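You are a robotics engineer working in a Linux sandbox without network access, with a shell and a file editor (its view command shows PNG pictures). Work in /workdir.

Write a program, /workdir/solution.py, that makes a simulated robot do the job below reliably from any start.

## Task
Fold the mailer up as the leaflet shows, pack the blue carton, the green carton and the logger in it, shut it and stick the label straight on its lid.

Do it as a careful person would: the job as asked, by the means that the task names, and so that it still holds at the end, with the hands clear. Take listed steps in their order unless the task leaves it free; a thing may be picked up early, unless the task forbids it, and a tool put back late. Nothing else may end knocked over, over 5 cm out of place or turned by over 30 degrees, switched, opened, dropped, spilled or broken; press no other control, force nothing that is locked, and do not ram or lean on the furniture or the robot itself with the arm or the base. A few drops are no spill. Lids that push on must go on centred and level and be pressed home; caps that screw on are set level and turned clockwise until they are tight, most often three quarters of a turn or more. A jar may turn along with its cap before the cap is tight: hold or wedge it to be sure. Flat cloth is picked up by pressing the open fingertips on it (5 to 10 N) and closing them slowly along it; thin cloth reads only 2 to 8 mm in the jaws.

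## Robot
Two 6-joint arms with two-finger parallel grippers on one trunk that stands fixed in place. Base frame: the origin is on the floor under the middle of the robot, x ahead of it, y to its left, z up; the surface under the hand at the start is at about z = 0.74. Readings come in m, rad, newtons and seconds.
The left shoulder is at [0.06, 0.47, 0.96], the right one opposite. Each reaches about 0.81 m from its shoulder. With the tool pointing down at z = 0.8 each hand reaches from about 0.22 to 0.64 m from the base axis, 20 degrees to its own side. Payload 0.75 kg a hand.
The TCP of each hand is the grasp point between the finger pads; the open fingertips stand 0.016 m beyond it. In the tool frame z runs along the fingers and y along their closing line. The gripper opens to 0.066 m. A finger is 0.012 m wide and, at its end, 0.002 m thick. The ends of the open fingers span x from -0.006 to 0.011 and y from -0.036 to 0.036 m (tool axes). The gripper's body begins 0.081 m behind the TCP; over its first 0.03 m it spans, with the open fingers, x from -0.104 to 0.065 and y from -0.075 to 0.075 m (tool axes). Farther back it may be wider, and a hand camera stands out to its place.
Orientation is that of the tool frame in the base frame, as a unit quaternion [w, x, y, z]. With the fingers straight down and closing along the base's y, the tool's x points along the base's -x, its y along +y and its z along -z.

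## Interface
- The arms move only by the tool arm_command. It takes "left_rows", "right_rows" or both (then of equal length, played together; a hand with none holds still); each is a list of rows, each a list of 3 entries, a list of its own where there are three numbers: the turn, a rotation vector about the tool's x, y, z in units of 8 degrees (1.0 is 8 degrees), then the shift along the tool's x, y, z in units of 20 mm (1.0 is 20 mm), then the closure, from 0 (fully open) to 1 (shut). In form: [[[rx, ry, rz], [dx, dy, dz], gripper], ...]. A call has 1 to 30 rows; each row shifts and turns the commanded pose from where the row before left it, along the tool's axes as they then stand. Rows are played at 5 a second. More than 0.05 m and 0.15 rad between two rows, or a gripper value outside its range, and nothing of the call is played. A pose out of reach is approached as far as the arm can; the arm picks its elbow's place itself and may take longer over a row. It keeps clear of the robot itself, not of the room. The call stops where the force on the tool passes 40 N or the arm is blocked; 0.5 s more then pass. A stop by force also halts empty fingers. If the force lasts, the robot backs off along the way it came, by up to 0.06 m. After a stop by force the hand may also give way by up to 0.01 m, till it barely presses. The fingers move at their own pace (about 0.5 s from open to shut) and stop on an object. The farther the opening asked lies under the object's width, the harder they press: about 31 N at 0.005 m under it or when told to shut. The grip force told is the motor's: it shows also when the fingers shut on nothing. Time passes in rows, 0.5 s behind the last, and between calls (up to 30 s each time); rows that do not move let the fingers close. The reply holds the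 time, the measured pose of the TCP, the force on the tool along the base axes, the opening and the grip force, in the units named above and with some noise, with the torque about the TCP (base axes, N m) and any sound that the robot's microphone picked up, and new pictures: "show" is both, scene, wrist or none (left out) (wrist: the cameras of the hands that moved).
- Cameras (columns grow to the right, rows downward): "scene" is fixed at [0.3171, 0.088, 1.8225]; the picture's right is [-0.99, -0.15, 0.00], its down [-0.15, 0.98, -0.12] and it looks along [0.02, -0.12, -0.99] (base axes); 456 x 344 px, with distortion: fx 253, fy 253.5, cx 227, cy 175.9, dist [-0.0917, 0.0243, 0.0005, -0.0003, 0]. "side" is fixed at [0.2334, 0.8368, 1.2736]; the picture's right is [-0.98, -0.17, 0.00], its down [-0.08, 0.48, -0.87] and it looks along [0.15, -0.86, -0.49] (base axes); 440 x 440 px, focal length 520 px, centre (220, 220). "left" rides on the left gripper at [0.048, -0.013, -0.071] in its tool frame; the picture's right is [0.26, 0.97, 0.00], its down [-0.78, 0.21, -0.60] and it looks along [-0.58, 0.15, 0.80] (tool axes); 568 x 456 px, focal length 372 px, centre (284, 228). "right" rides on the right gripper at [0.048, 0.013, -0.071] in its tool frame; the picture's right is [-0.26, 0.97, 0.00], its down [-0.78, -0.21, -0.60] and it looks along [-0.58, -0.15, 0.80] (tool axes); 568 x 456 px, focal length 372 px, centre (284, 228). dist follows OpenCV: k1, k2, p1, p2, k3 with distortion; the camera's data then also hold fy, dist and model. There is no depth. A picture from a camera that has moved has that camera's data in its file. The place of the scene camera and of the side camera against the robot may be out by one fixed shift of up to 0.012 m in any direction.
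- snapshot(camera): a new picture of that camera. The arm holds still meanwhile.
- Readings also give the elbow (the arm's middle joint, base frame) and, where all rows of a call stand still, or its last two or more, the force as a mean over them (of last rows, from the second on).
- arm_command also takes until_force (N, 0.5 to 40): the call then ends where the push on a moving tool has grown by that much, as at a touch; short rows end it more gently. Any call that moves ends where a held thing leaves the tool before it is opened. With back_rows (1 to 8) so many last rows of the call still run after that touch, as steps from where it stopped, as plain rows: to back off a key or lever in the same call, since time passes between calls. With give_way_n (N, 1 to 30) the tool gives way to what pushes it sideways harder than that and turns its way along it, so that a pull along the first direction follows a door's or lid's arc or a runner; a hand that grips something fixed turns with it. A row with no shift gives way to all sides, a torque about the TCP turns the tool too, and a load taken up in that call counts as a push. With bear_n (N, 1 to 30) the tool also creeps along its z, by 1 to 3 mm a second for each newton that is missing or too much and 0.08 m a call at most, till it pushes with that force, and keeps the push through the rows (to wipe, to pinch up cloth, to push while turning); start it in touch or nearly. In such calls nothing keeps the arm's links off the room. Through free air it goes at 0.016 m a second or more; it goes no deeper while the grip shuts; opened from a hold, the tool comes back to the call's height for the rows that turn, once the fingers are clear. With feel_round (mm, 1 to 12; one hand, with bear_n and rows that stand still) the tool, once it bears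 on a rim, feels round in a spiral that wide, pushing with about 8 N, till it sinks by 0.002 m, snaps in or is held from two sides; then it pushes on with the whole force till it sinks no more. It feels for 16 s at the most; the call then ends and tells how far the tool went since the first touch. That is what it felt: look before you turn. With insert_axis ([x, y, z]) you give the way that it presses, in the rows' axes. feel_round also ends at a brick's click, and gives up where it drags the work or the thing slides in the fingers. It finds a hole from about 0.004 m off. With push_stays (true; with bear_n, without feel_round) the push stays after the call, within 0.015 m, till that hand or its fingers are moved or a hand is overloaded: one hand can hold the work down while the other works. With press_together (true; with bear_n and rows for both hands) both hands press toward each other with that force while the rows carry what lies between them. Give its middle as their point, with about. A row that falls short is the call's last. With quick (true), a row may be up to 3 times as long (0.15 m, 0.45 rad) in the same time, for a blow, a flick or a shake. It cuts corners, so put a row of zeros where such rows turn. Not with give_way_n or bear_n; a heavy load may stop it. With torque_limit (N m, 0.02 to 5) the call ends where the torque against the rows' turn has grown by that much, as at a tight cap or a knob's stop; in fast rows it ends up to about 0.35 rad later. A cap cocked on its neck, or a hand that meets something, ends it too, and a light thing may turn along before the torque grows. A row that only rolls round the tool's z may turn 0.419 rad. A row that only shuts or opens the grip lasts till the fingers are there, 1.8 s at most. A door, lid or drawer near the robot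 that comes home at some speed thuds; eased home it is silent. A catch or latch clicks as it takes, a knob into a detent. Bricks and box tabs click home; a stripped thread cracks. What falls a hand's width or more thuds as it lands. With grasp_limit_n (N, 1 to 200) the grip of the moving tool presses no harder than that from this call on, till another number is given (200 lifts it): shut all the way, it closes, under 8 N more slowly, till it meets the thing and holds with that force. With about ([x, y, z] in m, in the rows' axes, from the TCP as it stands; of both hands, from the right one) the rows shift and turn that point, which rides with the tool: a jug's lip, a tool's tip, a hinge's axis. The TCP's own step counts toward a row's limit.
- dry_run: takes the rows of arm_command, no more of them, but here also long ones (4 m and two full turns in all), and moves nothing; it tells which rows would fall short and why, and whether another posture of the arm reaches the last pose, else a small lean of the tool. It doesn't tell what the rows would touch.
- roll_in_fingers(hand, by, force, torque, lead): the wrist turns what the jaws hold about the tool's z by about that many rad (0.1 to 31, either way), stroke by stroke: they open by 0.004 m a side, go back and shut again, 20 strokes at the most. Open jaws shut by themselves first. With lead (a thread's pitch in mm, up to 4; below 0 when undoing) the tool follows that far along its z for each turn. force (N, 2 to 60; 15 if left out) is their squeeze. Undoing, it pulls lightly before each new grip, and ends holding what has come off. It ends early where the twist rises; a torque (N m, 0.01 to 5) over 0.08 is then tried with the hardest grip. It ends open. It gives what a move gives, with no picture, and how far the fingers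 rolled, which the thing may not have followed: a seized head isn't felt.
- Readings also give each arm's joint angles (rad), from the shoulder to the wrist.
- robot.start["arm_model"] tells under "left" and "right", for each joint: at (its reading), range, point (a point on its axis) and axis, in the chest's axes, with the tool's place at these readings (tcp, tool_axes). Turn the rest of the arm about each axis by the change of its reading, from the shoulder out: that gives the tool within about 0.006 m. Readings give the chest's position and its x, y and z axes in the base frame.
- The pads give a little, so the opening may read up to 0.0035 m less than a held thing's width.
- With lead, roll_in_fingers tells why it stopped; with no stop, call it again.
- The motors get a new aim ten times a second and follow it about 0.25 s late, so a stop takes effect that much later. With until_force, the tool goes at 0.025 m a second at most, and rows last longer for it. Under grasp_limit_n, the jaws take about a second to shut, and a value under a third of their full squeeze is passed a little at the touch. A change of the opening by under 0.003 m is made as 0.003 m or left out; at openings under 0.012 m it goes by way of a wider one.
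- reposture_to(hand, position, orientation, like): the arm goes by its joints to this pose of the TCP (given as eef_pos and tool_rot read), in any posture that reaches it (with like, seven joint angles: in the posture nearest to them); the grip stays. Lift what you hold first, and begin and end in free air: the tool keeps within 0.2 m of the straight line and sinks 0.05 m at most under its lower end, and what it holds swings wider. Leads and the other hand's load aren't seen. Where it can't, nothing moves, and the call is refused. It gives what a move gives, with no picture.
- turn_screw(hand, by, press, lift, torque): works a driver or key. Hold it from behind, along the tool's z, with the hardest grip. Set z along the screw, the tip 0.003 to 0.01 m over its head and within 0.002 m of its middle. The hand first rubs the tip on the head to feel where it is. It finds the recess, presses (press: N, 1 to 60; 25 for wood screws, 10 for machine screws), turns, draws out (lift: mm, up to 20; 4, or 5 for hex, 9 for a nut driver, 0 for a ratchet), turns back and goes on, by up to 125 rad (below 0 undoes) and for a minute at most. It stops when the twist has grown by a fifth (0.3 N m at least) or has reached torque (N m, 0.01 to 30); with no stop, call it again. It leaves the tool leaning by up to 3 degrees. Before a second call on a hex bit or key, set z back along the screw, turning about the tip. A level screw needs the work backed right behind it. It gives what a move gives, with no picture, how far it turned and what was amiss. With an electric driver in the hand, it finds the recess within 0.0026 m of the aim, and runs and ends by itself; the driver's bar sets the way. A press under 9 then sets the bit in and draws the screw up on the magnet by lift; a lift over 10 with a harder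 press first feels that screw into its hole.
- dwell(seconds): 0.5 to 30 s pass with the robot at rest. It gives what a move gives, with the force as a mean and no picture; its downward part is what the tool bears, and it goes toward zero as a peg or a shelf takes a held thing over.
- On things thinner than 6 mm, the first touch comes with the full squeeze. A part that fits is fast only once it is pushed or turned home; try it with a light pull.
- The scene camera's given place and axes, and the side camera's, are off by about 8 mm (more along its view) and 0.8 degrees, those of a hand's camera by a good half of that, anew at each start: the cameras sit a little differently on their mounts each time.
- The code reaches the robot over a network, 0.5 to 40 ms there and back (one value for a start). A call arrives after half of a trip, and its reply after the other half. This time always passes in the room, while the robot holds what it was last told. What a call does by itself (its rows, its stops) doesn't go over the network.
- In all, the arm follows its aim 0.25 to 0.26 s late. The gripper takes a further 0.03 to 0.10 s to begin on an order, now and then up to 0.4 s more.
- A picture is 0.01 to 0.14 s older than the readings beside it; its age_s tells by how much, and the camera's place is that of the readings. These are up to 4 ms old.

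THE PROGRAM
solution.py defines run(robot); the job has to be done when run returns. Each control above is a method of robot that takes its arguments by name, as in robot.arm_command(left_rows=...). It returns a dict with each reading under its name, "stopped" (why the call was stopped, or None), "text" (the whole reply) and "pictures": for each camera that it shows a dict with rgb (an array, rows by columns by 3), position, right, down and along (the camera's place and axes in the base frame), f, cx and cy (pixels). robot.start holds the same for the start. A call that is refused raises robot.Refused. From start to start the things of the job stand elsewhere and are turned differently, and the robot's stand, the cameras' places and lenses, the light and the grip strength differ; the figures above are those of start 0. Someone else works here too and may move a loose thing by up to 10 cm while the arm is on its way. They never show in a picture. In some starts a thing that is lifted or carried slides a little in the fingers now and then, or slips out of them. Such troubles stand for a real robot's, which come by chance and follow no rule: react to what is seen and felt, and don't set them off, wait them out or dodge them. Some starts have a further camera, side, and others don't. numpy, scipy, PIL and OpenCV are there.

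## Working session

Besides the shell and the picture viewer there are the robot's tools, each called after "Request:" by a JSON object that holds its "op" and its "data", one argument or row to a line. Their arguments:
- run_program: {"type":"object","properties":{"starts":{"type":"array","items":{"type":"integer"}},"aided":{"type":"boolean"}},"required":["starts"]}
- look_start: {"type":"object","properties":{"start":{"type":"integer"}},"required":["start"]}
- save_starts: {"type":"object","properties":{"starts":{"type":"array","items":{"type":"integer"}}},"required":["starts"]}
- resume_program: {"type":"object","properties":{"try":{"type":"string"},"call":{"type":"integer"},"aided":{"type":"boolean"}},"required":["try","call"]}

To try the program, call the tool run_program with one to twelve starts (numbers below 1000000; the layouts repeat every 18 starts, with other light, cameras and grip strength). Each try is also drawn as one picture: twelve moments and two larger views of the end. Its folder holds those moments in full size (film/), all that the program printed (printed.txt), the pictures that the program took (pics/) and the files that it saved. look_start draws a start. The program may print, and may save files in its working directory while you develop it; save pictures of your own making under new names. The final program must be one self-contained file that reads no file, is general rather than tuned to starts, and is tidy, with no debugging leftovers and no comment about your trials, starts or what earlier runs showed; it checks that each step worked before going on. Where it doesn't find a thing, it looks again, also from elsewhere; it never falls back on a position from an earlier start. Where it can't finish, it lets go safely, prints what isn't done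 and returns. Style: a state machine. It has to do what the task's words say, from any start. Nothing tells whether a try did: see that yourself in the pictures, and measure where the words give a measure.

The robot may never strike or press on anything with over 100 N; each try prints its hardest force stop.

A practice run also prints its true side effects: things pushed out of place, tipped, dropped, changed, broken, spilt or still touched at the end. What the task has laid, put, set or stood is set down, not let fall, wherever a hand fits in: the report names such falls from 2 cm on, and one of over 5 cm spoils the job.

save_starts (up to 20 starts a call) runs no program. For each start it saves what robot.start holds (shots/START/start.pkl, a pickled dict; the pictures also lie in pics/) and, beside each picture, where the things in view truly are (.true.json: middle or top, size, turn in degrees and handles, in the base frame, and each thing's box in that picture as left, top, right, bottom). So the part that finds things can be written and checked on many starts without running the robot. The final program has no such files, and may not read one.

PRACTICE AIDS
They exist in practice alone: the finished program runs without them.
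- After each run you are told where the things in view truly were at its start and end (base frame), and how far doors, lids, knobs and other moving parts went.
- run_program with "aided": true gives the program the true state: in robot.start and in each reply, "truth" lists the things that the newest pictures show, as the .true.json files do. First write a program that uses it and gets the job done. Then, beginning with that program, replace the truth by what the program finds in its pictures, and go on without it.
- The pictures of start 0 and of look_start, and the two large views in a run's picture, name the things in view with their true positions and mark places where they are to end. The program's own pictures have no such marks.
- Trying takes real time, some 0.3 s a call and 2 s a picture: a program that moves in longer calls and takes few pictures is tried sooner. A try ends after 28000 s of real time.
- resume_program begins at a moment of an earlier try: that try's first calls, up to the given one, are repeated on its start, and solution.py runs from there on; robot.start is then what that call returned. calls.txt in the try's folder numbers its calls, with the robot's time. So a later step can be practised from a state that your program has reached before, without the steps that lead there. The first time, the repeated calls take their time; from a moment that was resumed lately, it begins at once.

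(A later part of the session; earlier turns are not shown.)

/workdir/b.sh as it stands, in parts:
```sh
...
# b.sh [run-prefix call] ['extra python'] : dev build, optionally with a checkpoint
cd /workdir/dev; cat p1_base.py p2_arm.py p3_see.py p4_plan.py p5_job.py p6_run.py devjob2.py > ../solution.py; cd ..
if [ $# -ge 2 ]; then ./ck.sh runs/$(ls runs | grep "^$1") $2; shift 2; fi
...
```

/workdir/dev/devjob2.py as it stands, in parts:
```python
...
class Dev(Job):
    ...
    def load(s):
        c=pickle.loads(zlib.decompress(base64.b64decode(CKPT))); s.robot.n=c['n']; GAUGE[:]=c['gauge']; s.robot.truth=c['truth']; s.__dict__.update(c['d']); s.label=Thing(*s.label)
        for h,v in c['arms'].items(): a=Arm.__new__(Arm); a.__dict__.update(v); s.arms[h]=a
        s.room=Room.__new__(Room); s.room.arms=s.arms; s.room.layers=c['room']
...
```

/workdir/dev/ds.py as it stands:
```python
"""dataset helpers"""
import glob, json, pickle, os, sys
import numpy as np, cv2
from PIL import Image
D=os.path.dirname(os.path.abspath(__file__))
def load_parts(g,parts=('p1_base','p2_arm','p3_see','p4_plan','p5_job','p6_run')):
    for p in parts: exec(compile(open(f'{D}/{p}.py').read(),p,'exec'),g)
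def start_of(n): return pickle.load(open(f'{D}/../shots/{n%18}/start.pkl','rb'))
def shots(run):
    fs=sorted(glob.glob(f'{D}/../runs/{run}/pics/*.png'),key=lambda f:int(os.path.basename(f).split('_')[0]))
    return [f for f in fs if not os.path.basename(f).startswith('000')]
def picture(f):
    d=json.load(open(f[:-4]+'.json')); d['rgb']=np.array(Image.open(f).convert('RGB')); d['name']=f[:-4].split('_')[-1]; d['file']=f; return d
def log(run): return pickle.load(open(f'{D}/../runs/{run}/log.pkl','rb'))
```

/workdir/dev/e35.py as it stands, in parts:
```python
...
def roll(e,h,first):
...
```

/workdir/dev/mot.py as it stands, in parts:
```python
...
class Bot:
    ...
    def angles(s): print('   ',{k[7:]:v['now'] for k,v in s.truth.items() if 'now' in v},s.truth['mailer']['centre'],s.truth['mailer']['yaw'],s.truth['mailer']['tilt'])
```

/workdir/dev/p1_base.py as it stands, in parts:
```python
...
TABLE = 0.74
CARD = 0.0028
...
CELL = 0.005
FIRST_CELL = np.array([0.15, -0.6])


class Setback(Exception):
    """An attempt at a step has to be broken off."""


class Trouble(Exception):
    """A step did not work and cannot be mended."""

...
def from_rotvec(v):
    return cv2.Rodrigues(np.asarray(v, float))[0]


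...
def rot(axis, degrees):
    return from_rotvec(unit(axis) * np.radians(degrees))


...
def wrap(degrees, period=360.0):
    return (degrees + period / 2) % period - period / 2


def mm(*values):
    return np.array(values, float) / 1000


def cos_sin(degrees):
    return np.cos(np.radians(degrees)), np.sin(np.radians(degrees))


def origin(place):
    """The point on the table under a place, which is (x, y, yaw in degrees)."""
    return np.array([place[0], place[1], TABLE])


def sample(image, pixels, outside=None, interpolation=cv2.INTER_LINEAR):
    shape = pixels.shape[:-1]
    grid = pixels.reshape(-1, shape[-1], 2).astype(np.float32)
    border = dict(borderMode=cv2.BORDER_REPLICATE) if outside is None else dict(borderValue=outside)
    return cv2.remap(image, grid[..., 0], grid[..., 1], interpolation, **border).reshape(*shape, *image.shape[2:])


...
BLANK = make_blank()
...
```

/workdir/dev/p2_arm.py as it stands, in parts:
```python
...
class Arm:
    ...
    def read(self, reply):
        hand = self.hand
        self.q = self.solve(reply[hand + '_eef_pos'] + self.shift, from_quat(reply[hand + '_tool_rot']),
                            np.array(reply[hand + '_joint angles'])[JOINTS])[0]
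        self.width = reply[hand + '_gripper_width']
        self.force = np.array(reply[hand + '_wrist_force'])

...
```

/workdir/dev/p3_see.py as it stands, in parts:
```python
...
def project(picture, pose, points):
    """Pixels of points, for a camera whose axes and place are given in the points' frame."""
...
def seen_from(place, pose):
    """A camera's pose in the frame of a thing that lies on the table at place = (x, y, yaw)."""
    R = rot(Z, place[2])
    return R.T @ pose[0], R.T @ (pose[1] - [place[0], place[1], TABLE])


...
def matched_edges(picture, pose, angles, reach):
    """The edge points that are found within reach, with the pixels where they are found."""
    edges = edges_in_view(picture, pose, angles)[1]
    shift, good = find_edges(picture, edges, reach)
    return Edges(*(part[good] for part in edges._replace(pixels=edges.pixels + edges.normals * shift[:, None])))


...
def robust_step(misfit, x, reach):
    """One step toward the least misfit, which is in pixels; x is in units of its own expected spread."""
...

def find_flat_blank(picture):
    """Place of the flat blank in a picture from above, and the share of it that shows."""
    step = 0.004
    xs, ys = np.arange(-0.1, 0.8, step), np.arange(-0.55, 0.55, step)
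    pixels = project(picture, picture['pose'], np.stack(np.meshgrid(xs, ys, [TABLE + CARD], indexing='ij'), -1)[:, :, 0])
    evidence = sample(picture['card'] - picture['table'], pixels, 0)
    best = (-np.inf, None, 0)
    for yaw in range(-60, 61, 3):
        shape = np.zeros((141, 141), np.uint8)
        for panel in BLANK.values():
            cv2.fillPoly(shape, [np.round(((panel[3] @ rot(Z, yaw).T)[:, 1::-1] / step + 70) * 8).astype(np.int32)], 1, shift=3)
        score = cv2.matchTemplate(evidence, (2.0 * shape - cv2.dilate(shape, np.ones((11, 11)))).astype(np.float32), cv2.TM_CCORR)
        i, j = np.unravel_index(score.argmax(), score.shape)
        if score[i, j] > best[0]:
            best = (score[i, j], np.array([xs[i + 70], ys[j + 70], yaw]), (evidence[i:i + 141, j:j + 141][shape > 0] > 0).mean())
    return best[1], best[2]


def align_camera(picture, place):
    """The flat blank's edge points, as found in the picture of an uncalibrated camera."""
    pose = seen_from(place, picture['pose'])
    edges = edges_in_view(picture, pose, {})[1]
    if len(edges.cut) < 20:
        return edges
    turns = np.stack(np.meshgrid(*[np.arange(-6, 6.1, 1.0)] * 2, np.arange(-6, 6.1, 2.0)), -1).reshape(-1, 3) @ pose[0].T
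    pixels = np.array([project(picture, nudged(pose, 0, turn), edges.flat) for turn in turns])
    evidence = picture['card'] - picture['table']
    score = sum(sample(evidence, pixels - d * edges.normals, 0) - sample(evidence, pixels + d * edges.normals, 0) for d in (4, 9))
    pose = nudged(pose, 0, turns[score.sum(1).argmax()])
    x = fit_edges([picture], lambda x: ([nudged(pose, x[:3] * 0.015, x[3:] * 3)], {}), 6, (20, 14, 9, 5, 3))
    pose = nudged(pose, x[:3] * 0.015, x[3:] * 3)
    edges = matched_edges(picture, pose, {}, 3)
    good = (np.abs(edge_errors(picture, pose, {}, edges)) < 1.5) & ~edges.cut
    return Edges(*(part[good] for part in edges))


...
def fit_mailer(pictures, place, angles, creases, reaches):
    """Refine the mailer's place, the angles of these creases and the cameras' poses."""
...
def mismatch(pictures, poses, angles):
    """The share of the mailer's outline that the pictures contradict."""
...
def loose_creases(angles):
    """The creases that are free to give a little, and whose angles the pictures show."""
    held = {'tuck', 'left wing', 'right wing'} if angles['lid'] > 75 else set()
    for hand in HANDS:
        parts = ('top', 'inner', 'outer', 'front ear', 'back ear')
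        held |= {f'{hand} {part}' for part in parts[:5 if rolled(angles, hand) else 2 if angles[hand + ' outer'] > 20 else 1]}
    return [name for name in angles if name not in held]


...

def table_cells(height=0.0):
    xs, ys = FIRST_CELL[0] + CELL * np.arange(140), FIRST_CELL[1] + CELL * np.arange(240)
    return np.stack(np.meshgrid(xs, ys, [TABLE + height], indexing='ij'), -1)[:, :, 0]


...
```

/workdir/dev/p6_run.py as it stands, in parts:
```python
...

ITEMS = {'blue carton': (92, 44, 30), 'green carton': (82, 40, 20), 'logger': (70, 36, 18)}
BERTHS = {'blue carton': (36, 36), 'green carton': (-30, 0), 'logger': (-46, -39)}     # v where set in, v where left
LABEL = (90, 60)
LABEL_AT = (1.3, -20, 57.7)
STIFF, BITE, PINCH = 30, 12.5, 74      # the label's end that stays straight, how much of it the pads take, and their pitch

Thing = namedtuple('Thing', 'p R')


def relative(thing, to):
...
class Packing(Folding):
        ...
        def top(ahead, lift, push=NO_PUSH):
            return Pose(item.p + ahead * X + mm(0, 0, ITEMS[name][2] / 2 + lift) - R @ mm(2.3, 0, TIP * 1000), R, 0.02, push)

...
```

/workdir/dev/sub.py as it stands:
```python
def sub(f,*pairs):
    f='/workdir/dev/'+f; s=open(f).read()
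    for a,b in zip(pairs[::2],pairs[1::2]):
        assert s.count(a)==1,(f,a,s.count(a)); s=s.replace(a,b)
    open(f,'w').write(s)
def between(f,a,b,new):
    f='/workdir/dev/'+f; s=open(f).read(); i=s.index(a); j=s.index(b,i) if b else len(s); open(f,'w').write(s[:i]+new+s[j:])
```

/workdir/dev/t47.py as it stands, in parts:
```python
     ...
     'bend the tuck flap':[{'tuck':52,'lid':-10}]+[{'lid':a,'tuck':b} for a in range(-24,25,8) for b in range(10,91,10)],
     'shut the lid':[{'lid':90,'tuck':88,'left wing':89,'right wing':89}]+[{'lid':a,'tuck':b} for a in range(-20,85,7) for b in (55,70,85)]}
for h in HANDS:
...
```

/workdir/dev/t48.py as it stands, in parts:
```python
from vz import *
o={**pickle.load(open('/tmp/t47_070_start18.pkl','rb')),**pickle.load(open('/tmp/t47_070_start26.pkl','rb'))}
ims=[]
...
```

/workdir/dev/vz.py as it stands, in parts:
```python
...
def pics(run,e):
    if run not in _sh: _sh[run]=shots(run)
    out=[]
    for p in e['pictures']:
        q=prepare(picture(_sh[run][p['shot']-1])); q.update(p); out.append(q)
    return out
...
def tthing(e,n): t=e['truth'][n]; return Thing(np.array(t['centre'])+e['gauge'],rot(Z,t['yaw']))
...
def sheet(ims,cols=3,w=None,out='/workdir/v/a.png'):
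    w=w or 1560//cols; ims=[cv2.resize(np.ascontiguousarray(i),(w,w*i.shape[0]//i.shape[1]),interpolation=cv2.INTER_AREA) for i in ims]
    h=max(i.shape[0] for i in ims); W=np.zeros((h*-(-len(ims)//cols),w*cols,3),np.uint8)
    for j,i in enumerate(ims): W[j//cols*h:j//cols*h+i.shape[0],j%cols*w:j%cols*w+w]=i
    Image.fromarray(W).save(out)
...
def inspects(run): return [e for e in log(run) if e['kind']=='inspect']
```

View /workdir/v/a.png

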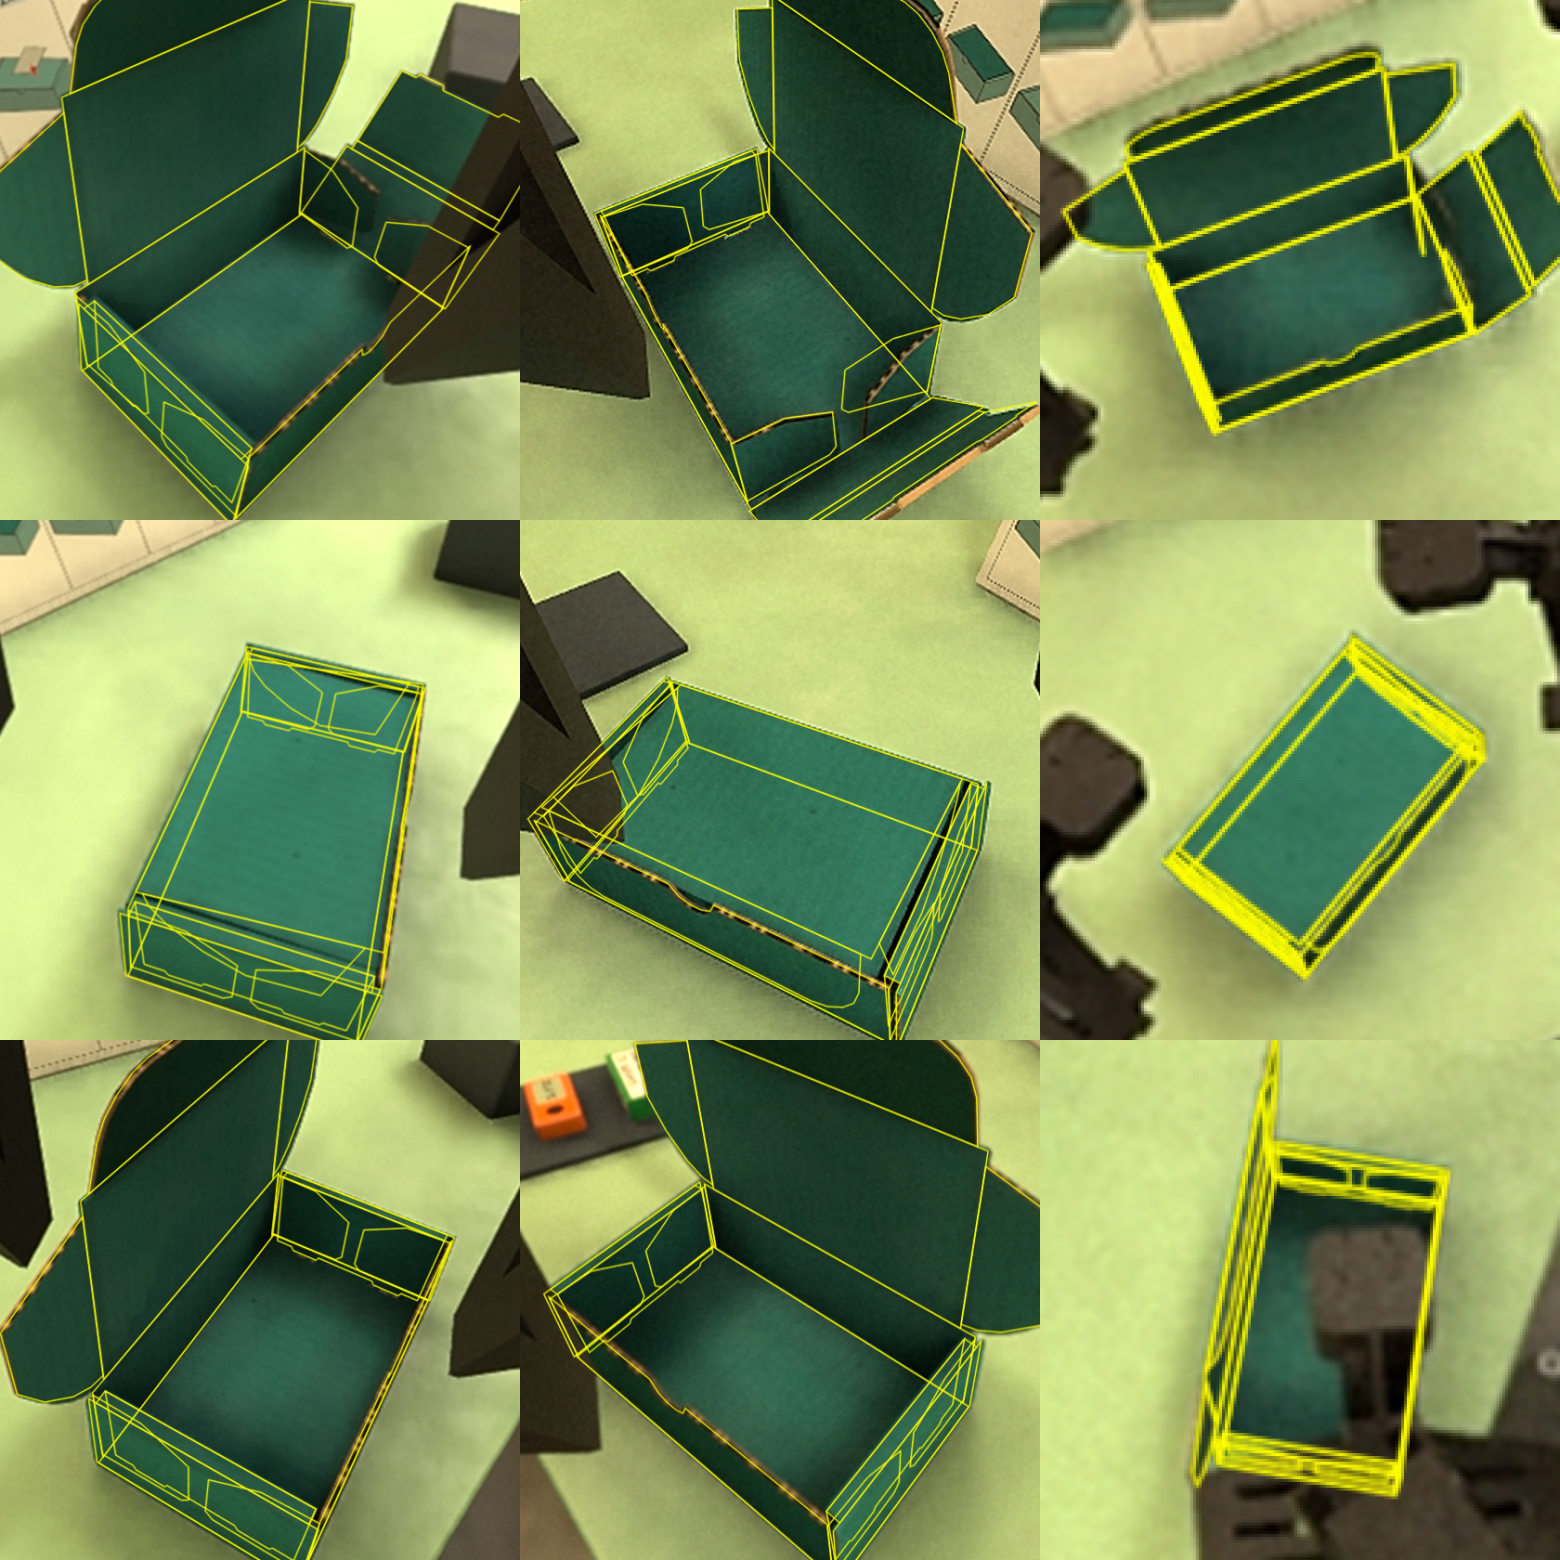

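```bash
cd /workdir/dev; cat > /tmp/e.py <<'EOF'
exec(open('/workdir/dev/sub.py').read())
sub('p3_see.py',"held = {'tuck', 'left wing', 'right wing'} if angles['lid'] > 75 else set()","held = {'lid', 'tuck', 'left wing', 'right wing'} if angles['lid'] > 80 else set()")
sub('t47.py',"for a in range(-20,85,7)","for a in range(-20,76,7)")
EOF
python3 /tmp/e.py; cat > t49.py <<'EOF'
from vz import *
import time
o={**pickle.load(open('/tmp/t47_070_start18.pkl','rb')),**pickle.load(open('/tmp/t47_070_start26.pkl','rb'))}
rng=np.random.default_rng(0)
R={}
for run in sys.argv[1:]:
    for e in log(run):
        if e['kind']=='inspect': where,b=o[run,e['n']]
        if e['kind']!='confirm': continue
        P=pics(run,e); row=[]
        for d in (0,0.008,0.015,0.03,0.07):
            t=rng.uniform(0,7); start=where+[d*np.cos(t),d*np.sin(t),0]
            pl,_,poses=fit_mailer(P,start,b,[],(20,12,6,3))
            row+=[np.linalg.norm((pl-start)[:2])*1000,mismatch(P,poses,b)]
        n=sum(len(matched_edges(p,seen_from(where,p['pose']),b,9).cut) for p in P)
        R.setdefault(e['state'].replace('left ','').replace('right ','')+str(len(P)),[]).append(row+[n])
for k,v in R.items():
    v=np.array(v); print(f'{k:28s} n={len(v):2d} pts {v[:,-1].min():4.0f} still: shift<={v[:,0].max():.1f} mis<={v[:,1].max():.2f} | missed',*[int(((v[:,i]<4)&(v[:,i+1]<0.3)).sum()) for i in (2,4,6,8)])
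EOF
python3 t49.py 070_start18 070_start19 070_start22 070_start26 070_start27 070_start28
```

```text
pry the side flap2           n= 9 pts   98 still: shift<=0.9 mis<=0.23 | missed 0 0 0 0
pry the side flap1           n=12 pts   69 still: shift<=1.1 mis<=0.06 | missed 0 0 0 0
pry the front wall2          n= 6 pts  118 still: shift<=0.9 mis<=0.23 | missed 0 0 0 0
pry the front wall1          n= 7 pts  133 still: shift<=1.3 mis<=0.05 | missed 0 0 0 0
raise the front wall2        n= 8 pts  121 still: shift<=1.1 mis<=0.17 | missed 0 0 0 0
pry the tuck flap1           n=25 pts    2 still: shift<=9.6 mis<=0.93 | missed 1 0 0 0
raise the back wall1         n= 5 pts   52 still: shift<=10.2 mis<=0.19 | missed 0 0 0 0
raise the back wall2         n= 8 pts   57 still: shift<=3.6 mis<=0.09 | missed 0 0 0 0
fold the back ear in1        n= 8 pts   63 still: shift<=9.8 mis<=0.37 | missed 0 0 0 0
fold the back ear in2        n=12 pts  216 still: shift<=1.3 mis<=0.07 | missed 0 0 0 0
fold the front ear in2       n=12 pts  116 still: shift<=2.3 mis<=0.12 | missed 0 0 0 0
raise the side wall1         n=12 pts   88 still: shift<=6.8 mis<=0.15 | missed 0 0 0 0
raise the side wall2         n=12 pts  169 still: shift<=1.3 mis<=0.07 | missed 0 0 0 0
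roll the inner wall in2      n=12 pts  169 still: shift<=3.7 mis<=0.17 | missed 0 0 0 0
lock the side wall1          n=12 pts   41 still: shift<=5.5 mis<=0.15 | missed 0 0 0 0
roll the inner wall in1      n= 9 pts   70 still: shift<=7.0 mis<=0.29 | missed 0 0 0 0
pack the blue carton1        n= 5 pts  141 still: shift<=2.5 mis<=0.14 | missed 0 0 0 0
pack the blue carton2        n= 6 pts  354 still: shift<=1.5 mis<=0.14 | missed 0 0 0 0
pack the green carton2       n= 6 pts  286 still: shift<=1.9 mis<=0.20 | missed 0 0 0 0
pack the logger2             n= 6 pts  234 still: shift<=1.7 mis<=0.13 | missed 0 0 0 0
fold the wing in2            n=12 pts  187 still: shift<=1.5 mis<=0.10 | missed 0 0 0 0
fold the wing in1            n= 6 pts  127 still: shift<=2.5 mis<=0.15 | missed 0 0 0 0
bend the tuck flap2          n= 6 pts  170 still: shift<=1.5 mis<=0.07 | missed 0 0 0 0
shut the lid1                n= 6 pts  105 still: shift<=3.0 mis<=0.31 | missed 0 0 0 0
shut the lid2                n= 6 pts  222 still: shift<=0.8 mis<=0.04 | missed 0 0 0 0
stick the label on2          n= 7 pts  194 still: shift<=6.3 mis<=0.23 | missed 0 0 0 0
smooth the label1            n= 6 pts   76 still: shift<=2.7 mis<=0.04 | missed 0 0 0 0
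pack the green carton1       n= 2 pts  136 still: shift<=1.7 mis<=0.10 | missed 0 0 0 0
bend the tuck flap1          n= 1 pts  141 still: shift<=1.7 mis<=0.12 | missed 0 0 0 0
```

```bash
cd /workdir/dev; cat > t50.py <<'EOF'
from vz import *
ims=[]
for run in sys.argv[1:]:
    L=[e for e in log(run) if e['kind'] in('find item','item','held') and e['name']=='blue carton']
    for e in L:
        for p in pics(run,e):
            if p['name']=='scene':
                c=project(p,p['pose'],tthing(e,'green carton').p[None])[0]; ims.append(cv2.resize(cv2.getRectSubPix(p['rgb'],(100,80),tuple(map(float,c))),(500,400),interpolation=cv2.INTER_CUBIC))
            else: ims.append(p['rgb'])
    print(run,[e['kind'] for e in L])
sheet(ims,4)
EOF
python3 t50.py 070_start18 070_start19 070_start22 070_start26
```

```text
070_start18 ['find item', 'item', 'held']
070_start19 ['find item', 'item', 'held']
070_start22 ['find item', 'item', 'held']
070_start26 ['find item', 'item', 'held']
```

View /workdir/v/a.png

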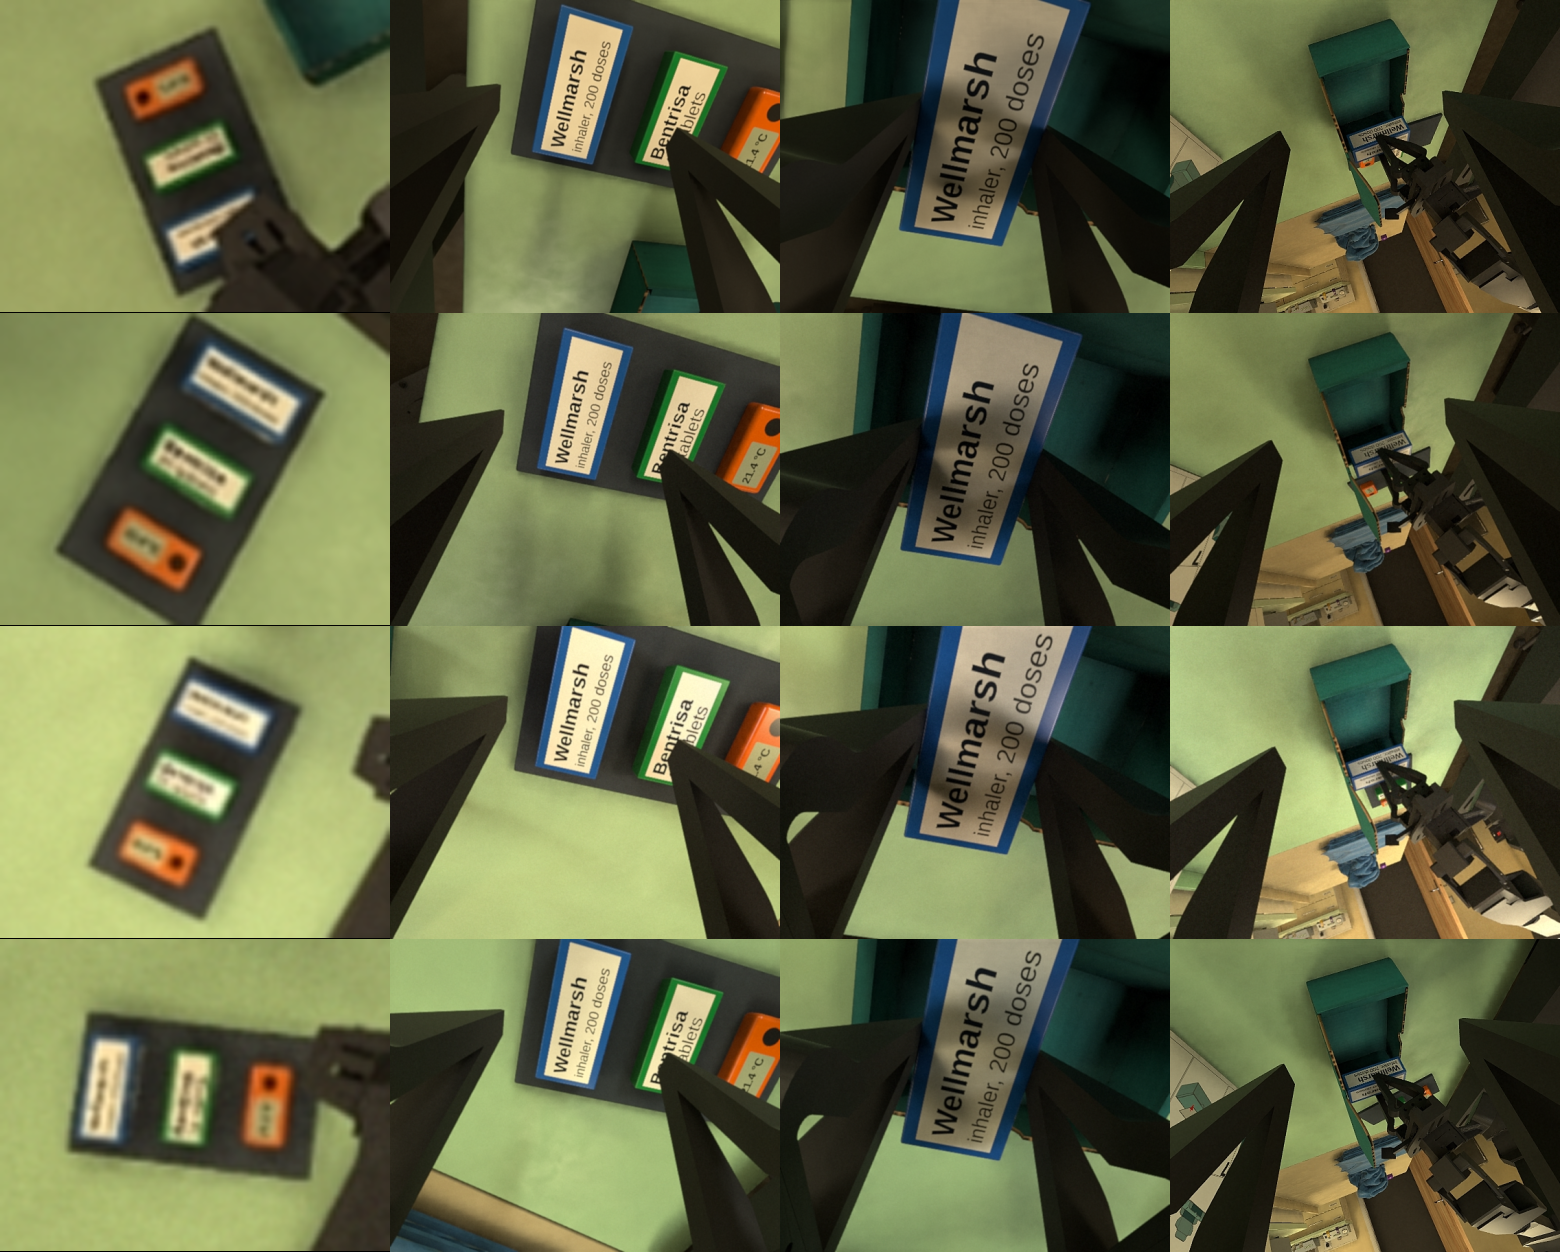

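```bash
cd /workdir/dev; cat > t51.py <<'EOF'
from vz import *
ims=[]
for run in sys.argv[1:]:
    L=log(run); row=[]
    e=[e for e in L if e['kind']=='find label'][0]; p=pics(run,e)[0]
    c=project(p,p['pose'],tthing(e,'label').p[None])[0]; row.append(cv2.resize(cv2.getRectSubPix(p['rgb'],(100,80),tuple(map(float,c))),(500,400),interpolation=cv2.INTER_CUBIC))
    row+=[pics(run,e)[0]['rgb'] for e in L if e['kind']=='label'][:2]
    H=[e for e in L if e['kind']=='held label']
    row+=[p['rgb'] for p in pics(run,H[-1])]
    e=inspects(run)[-2]; row+=[p['rgb'] for p in pics(run,e)][:1]
    ims+=row
sheet(ims,3)
import glob,json
for n in range(18):
    try:
        T={t['name']:t for f in glob.glob(f'/workdir/shots/{n}/pics/*.true.json') for t in (lambda d:d if isinstance(d,list) else d['things'])(json.load(open(f)))}
        print(n,*[f"{k[:5]} {np.round(np.array(T[k]['centre'][:2])*1000).astype(int)} {T[k]['yaw']:.0f}" for k in ('mailer','green carton','label','leaflet') if k in T])
    except Exception as x: print(n,x)
EOF
python3 t51.py 070_start18 070_start26
```

```text
0 maile [334 -28] -114 green [348 332] 86 label [ 395 -325] -70
1 maile [327  29] -128 green [378 353] 98 label [ 306 -380] -72
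2 maile [353  70] -92 green [431 429] 73 label [ 416 -320] -66
3 maile [365 -15] -117 green [401 320] 72 label [ 451 -387] -75
4 maile [324 -40] -126 green [381 357] -174 label [ 337 -311] -104
5 maile [283  15] -90 green [303 328] -94 label [ 350 -379] -61
6 maile [331  71] -90 green [436 420] 32 label [ 390 -273] -80
7 maile [339  -3] -82 green [397 352] -21 label [ 378 -356] -75
8 maile [273  53] -121 green [342 373] -69 label [ 293 -310] -89
9 maile [372  25] -102 green [442 423] -105 label [ 361 -253] -118
10 maile [258  22] -75 green [324 382] 116 label [ 335 -298] -75
11 maile [320 -10] -107 green [357 357] -19 label [ 404 -356] -81
12 maile [333 111] -89 green [394 430] -97 label [ 388 -255] -101
13 maile [385  16] -56 green [404 353] -105 label [ 353 -304] -97
14 maile [339  22] -69 green [346 384] 11 label [ 392 -294] -119
15 maile [280 -17] -74 green [314 371] -43 label [ 301 -357] -89
16 maile [319  -8] -102 green [400 334] 71 label [ 363 -378] -87
17 maile [340  48] -90 green [406 407] -26 label [ 359 -316] -83
```

View /workdir/v/a.png

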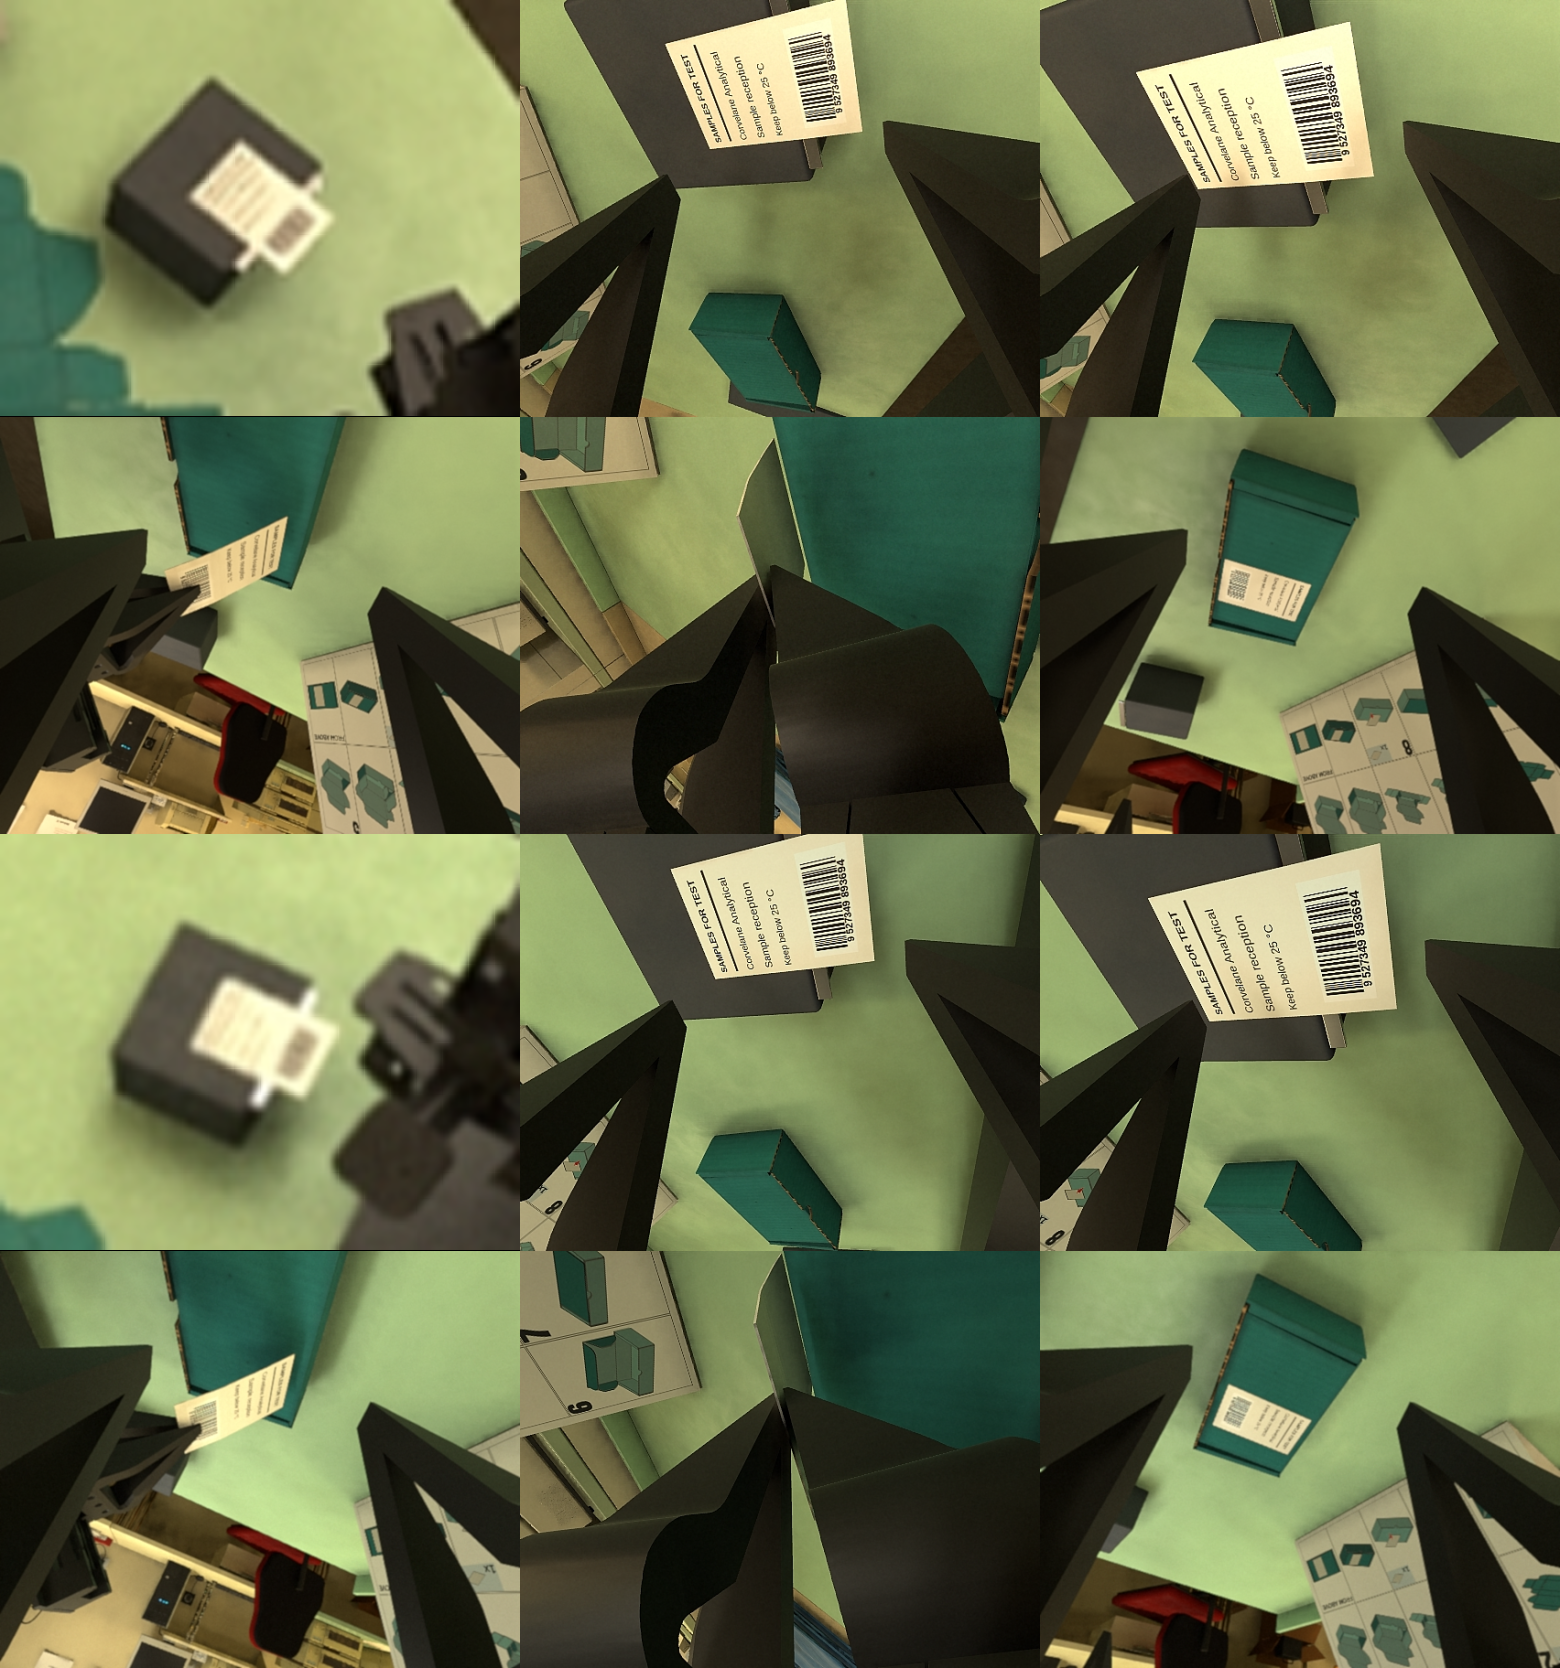

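```bash
cd /workdir; grep -h -E "label (off|at)" runs/070_start*/out.txt | uniq | cut -c1-90; cd dev; cat > t52.py <<'EOF'
from vz import *
# colour statistics on the rims
for name in ITEMS:
    out=[]
    for run in ('070_start18','070_start19','070_start22','070_start26','070_start27','070_start28','070_start30','070_start32'):
        for kind in ('item','held'):
            for e in [e for e in log(run) if e['kind']==kind and e['name']==name][:1]:
                if kind=='held': continue
                p=pics(run,e)[0]; t=tthing(e,name); l,w,h=ITEMS[name]
                pts=np.array([mm(a,s*(w/2-2),h/2) for a in np.linspace(-l/2+5,l/2-5,15) for s in(-1,1)])@t.R.T+t.p
                c=np.median(sample(p['smooth'],project(p,p['pose'],pts)[None])[0],0); out.append('%d,%d,%d'%tuple(c))
    print(name,*out)
out=[]
for run in ('070_start18','070_start19','070_start22','070_start26','070_start27','070_start28','070_start30','070_start32'):
    for kind in ('label','held label'):
        e=[e for e in log(run) if e['kind']==kind][0]; p=pics(run,e)[0]; t=tthing(e,'label'); px=project(p,p['pose'],t.p[None])[0].astype(int)
        a=p['smooth'][max(0,px[1]-12):px[1]+12,px[0]-12:px[0]+12].reshape(-1,3)
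        out.append('%d,%d,%d'%tuple(np.percentile(a,80,axis=0))+' / %d,%d,%d'%tuple(np.median(p['smooth'][p['table']>0],0)))
print(*out,sep=' | ')
EOF
python3 t52.py
```

```text
  label off [-5.9  1.3  5.1] 0.0 53
  label off [-6.4  0.9  6.1] 0.0 53
  label at [ -4.5 -20.9  56. ] 0 [0.793, 0.798]
  label at [ -3.2 -20.4  56. ] 0 [0.793, 0.798]
  label off [-4.1 -1.4 -0. ] 0.0 54
  label off [-3.8 -1.1  0.8] 0.0 53
  label at [  0.4 -20.2  56. ] 0 [0.794, 0.798]
  label off [-3.8 -0.6  3.5] 0.0 53
  label off [-4.6 -0.5  2.7] 0.0 53
  label at [ -1.5 -19.6  56. ] 0 [0.794, 0.798]
  label at [ -1.8 -20.5  56. ] 0 [0.794, 0.798]
  label off [-207.4 -326.4  -48.5] -14.0 0
  label off [-4.2  2.3  0.6] 0.0 53
  label off [-3.9  2.4  0.7] 0.0 53
  label at [  1.  -20.9  56. ] 0 [0.794, 0.798]
  label off [-5.2 -2.   3.9] 0.0 54
  label off [-5.6 -1.3  4. ] 1.0 54
  label at [ -4.3 -21.8  56. ] 0 [0.793, 0.798]
  label off [-5.5  2.3  3.1] 1.0 54
  label off [-5.3  1.7  3.2] 1.0 53
  label at [ -4.6 -18.5  56. ] 1 [0.793, 0.798]
  label off [-8.5 -1.8  5.6] 0.0 53
  label off [-8.4 -2.2  6.6] 0.0 53
  label at [ -6.5 -22.1  56. ] 0 [0.793, 0.798]
  label at [ -5.6 -22.4  56. ] 0 [0.793, 0.798]
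  label off [ -61.3 -237.6 -120.5] -70.0 0
  label off [ -61.9 -238.1 -118.3] -70.0 0
blue carton 39,74,105 31,78,125 43,90,137 44,85,125 30,70,104 41,91,138 41,91,134 51,102,145
green carton 25,112,36 21,102,35 32,134,47 35,142,52 27,108,35 32,134,44 33,136,49 40,145,49
logger 184,77,10 168,67,3 216,94,28 202,89,23 191,80,5 212,84,8 178,83,21 217,92,19
254,236,183 / 140,151,93 | 227,199,139 / 153,167,108 | 233,213,168 / 132,143,89 | 230,203,146 / 152,166,109 | 254,254,237 / 173,190,131 | 254,243,181 / 195,210,140 | 235,227,182 / 140,156,101 | 28,30,19 / 165,188,126 | 253,222,162 / 141,149,88 | 218,189,127 / 137,149,91 | 254,254,246 / 177,188,118 | 225,211,152 / 165,177,113 | 254,233,187 / 154,162,104 | 238,221,161 / 158,180,118 | 241,243,197 / 183,203,132 | 254,253,228 / 211,227,144
```

```bash
cd /workdir/dev; cat > /tmp/e.py <<'EOF'
exec(open('/workdir/dev/sub.py').read())
between('p3_see.py',"def find_flat_blank(","def align_camera(",'''def match_shape(picture, evidence, height, parts, yaws, step=0.004):
    """Where a shape, painted from outlines with weights, fits best on the evidence at a height, and its mean evidence there."""
    xs, ys = np.arange(-0.1, 0.9, step), np.arange(-0.75, 0.75, step)
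    pixels = project(picture, picture['pose'], np.stack(np.meshgrid(xs, ys, [TABLE + height], indexing='ij'), -1)[:, :, 0])
    view = sample(evidence.astype(np.float32), pixels, 0)
    half = int(max(np.linalg.norm(outline, axis=1).max() for outline, _ in parts) / step) + 2
    best = (-np.inf, None)
    for yaw in yaws:
        shape = np.zeros((2 * half + 1,) * 2, np.float32)
        for outline, weight in parts:
            cv2.fillPoly(shape, [np.round(((outline @ rot(Z, yaw).T)[:, 1::-1] / step + half) * 8).astype(np.int32)], weight, shift=3)
        score = cv2.matchTemplate(view, shape, cv2.TM_CCORR) / np.abs(shape).sum()
        i, j = np.unravel_index(score.argmax(), score.shape)
        if score[i, j] > best[0]:
            best = (score[i, j], np.array([xs[i + half], ys[j + half], yaw]))
    return best[::-1]


def find_flat_blank(picture):
    """Place of the flat blank in a picture from above, and how well it fits there, from -1 to 1."""
    outlines = [panel[3] for panel in BLANK.values()]
    margins = [outline + 0.02 * np.array([*cos_sin(angle), 0]) for outline in outlines for angle in range(0, 360, 45)]
    return match_shape(picture, picture['card'] - picture['table'], CARD,
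                       [(outline, -1) for outline in margins] + [(outline, 1) for outline in outlines], range(-60, 61, 3))


''')
sub('p3_see.py',"def table_cells(",'''def colour_of(picture, name):
    """How much each pixel looks like a thing: over 0.5 is its own colour."""
    r, g, b = cv2.split(picture['smooth'])
    if name == 'label':
        level = np.median(r[picture['table'] > 0]) if picture['table'].any() else 150
        return cv2.morphologyEx(np.minimum(r / level, 1.5) * (r > 0.97 * g) / 2, cv2.MORPH_CLOSE, np.ones((5, 5)))
    own = {'blue carton': b > 1.12 * np.maximum(g, 1.5 * r) + 6, 'green carton': g > 1.8 * np.maximum(r, b) + 10,
           'logger': r > 1.55 * np.maximum(g, 2 * b) + 15}[name]
    return cv2.GaussianBlur(own.astype(np.float32), (0, 0), 0.8)


def corners(size, centre=(0, 0, 0)):
    """The corners of a box, from millimetres; the first four go round its top."""
    return mm(*centre) + mm(*size) / 2 * [(a, b, c) for c in (1, -1) for a, b in ((1, 1), (1, -1), (-1, -1), (-1, 1))]


def fit_box(pictures, name, size, thing, shifts, turns, reaches=(24, 14, 8, 5, 3)):
    """Fit a box's outline to a thing's colour, and tell the share of the outline that is found.

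    shifts (mm) and turns (degrees) say how far it may lie from the given pose, along and about its own axes.
    """
    def points_of(x, points):
        p, R = model(x)
        return points @ R.T + p

    def model(x):
        return Thing(thing.p + thing.R @ (x[:3] * mm(*shifts)), thing.R @ from_rotvec(np.radians(x[3:] * turns)))

    x, box, colours = np.zeros(6), corners(size), [colour_of(picture, name) for picture in pictures]
    for reach in reaches:
        matches, count = [], 0
        for picture, colour in zip(pictures, colours):
            hull = box[cv2.convexHull(project(picture, picture['pose'], points_of(x, box)).astype(np.float32), returnPoints=False)[:, 0]]
            points = np.vstack([np.linspace(a, b, 2 + int(np.linalg.norm(b - a) / 0.003))[1:-1] for a, b in zip(hull, np.roll(hull, -1, 0))])
            along = np.vstack([np.tile(b - a, (int(np.linalg.norm(b - a) / 0.003), 1)) for a, b in zip(hull, np.roll(hull, -1, 0))])
            pixels, ahead = project(picture, picture['pose'], points_of(x, np.array([points, points + 1e-3 * along])))
            normals = (ahead - pixels)[:, ::-1] * [1, -1] / (np.linalg.norm(ahead - pixels, axis=1, keepdims=True) + 1e-12)
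            offsets = np.arange(-reach - 2, reach + 2.1, 0.5)
            profile = sample(colour, pixels[:, None] + normals[:, None] * offsets[:, None], 0)
            drop = (profile[:, 2:-6] - profile[:, 6:-2]) * (profile[:, :-8] > 0.53) * (1 - 0.4 * (offsets[4:-4] / reach) ** 2)
            targets = pixels + normals * offsets[4:-4][drop.argmax(1), None]
            good = (drop.max(1) > 0.2) & (targets > 3).all(1) & (targets < np.array(colour.shape[::-1]) - 4).all(1)
            matches.append((picture, points[good], targets[good], normals[good]))
            count += len(points)

        def misfit(x):
            return np.concatenate([((project(picture, picture['pose'], points_of(x, points)) - targets) * normals).sum(1)
                                   for picture, points, targets, normals in matches])

        x = robust_step(misfit, robust_step(misfit, x, reach), reach)
    return model(x), (np.abs(misfit(x)) < 1.5).sum() / count


def find_item(picture, name):
    """An item's pose, length, width and height as it lies, flat or on its side, or None."""
    length, width, height = ITEMS[name]
    fits = []
    for size in ((length, width, height), (length, height, width)):
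        place, score = match_shape(picture, colour_of(picture, name), (6 + 0.8 * size[2]) / 1000,
                                   [(corners((length + 6, size[1] + 6, 0))[:4], 1)], range(0, 180, 6), 0.003)
        if score > 0.1:
            guess = Thing(origin(place) + mm(0, 0, 6 + size[2] / 2), rot(Z, place[2]))
            item, share = fit_box([picture], name, size, guess, (15, 15, 2), (0, 0, 10))
            fits.append((share - 0.1 * (size[2] != height), item, size))
    share, item, size = max(fits, key=lambda fit: fit[0], default=(0, None, None))
    return (item, size) if share > 0.4 else None


def find_label(picture):
    """The pose of the label on its feeder, with x toward the end that still sticks, or None."""
    brightness = colour_of(picture, 'label') - 0.6 * (picture['smooth'][..., 1] < 0.5 * np.percentile(picture['smooth'][..., 1], 80))
    place, score = match_shape(picture, brightness, FEEDER[2] / 1000,
                               [(corners(FEEDER, FEEDER_AT)[:4], -0.5), (corners(LABEL)[:4], 1)], range(-180, 180, 6))
    label, share = fit_box([picture], 'label', LABEL, Thing(origin(place) + mm(0, 0, FEEDER[2]), rot(Z, place[2])),
                           (10, 10, 1), (0, 0, 8), (12, 8, 5, 3))
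    return label if score > 0.2 and share > 0.45 else None


def table_cells(''')
sub('p1_base.py',"FIRST_CELL = np.array([0.15, -0.6])\n",'''FIRST_CELL = np.array([0.15, -0.6])

ITEMS = {'blue carton': (92, 44, 30), 'green carton': (82, 40, 20), 'logger': (70, 36, 18)}     # sizes in mm
BOARD = (130, 230, 8)
LABEL = (90, 60, 0.1)
FEEDER, FEEDER_AT = (118, 120, 75), (38, 0, -37.5)     # its middle as seen from the label

Thing = namedtuple('Thing', 'p R')
''')
sub('p6_run.py',"ITEMS = {'blue carton': (92, 44, 30), 'green carton': (82, 40, 20), 'logger': (70, 36, 18)}\n","","LABEL = (90, 60)\n","","Thing = namedtuple('Thing', 'p R')\n\n","")
EOF
python3 /tmp/e.py; cat > t53.py <<'EOF'
from vz import *
import time
RUNS=['070_start%d'%n for n in (18,19,22,26,27,28,30,32)]
_fit=fit_box; last=[]
def fit_box(*a,**k): r=_fit(*a,**k); last.append(r[1]); return r
def err(t,T): return np.r_[(t.p-T.p)@T.R*1000,wrap(np.degrees(np.arctan2(*(T.R.T@t.R)[1::-1,0])),180)]
R={}
for run in RUNS:
    for e in log(run):
        if e['kind'] in('item','find item'):
            p=pics(run,e)[0]; t0=time.time(); last.clear(); f=find_item(p,e['name']); T=tthing(e,e['name'])
            R.setdefault((e['kind'],e['name']),[]).append(np.r_[err(f[0],T),f[1]!=ITEMS[e['name']],last[0],last[-1],time.time()-t0] if f else None)
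        if e['kind'] in('label','find label'):
            p=pics(run,e)[0]; t0=time.time(); last.clear(); f=find_label(p); T=tthing(e,'label'); T=T._replace(R=rot(Z,wrap(e['truth']['label']['yaw']+90.,180)))
            if T.p[2]>0.81: R.setdefault((e['kind'],''),[]).append(np.r_[err(f,T),f.R[0,0]<0,last[0],last[-1],time.time()-t0] if f else None)
np.set_printoptions(precision=2)
for k,v in R.items():
    g=np.array([x for x in v if x is not None]); print(k,len(g),'of',len(v))
    if len(g): print('   mean',g.mean(0),'\n   sd  ',g.std(0),'minshare',g[:,5].min())
EOF
python3 t53.py
```

```text
Traceback (most recent call last):
  File "/workdir/dev/t53.py", line 12, in <module>
    R.setdefault((e['kind'],e['name']),[]).append(np.r_[err(f[0],T),f[1]!=ITEMS[e['name']],last[0],last[-1],time.time()-t0] if f else None)
                                                                                           ~~~~^^^
IndexError: list index out of range
```

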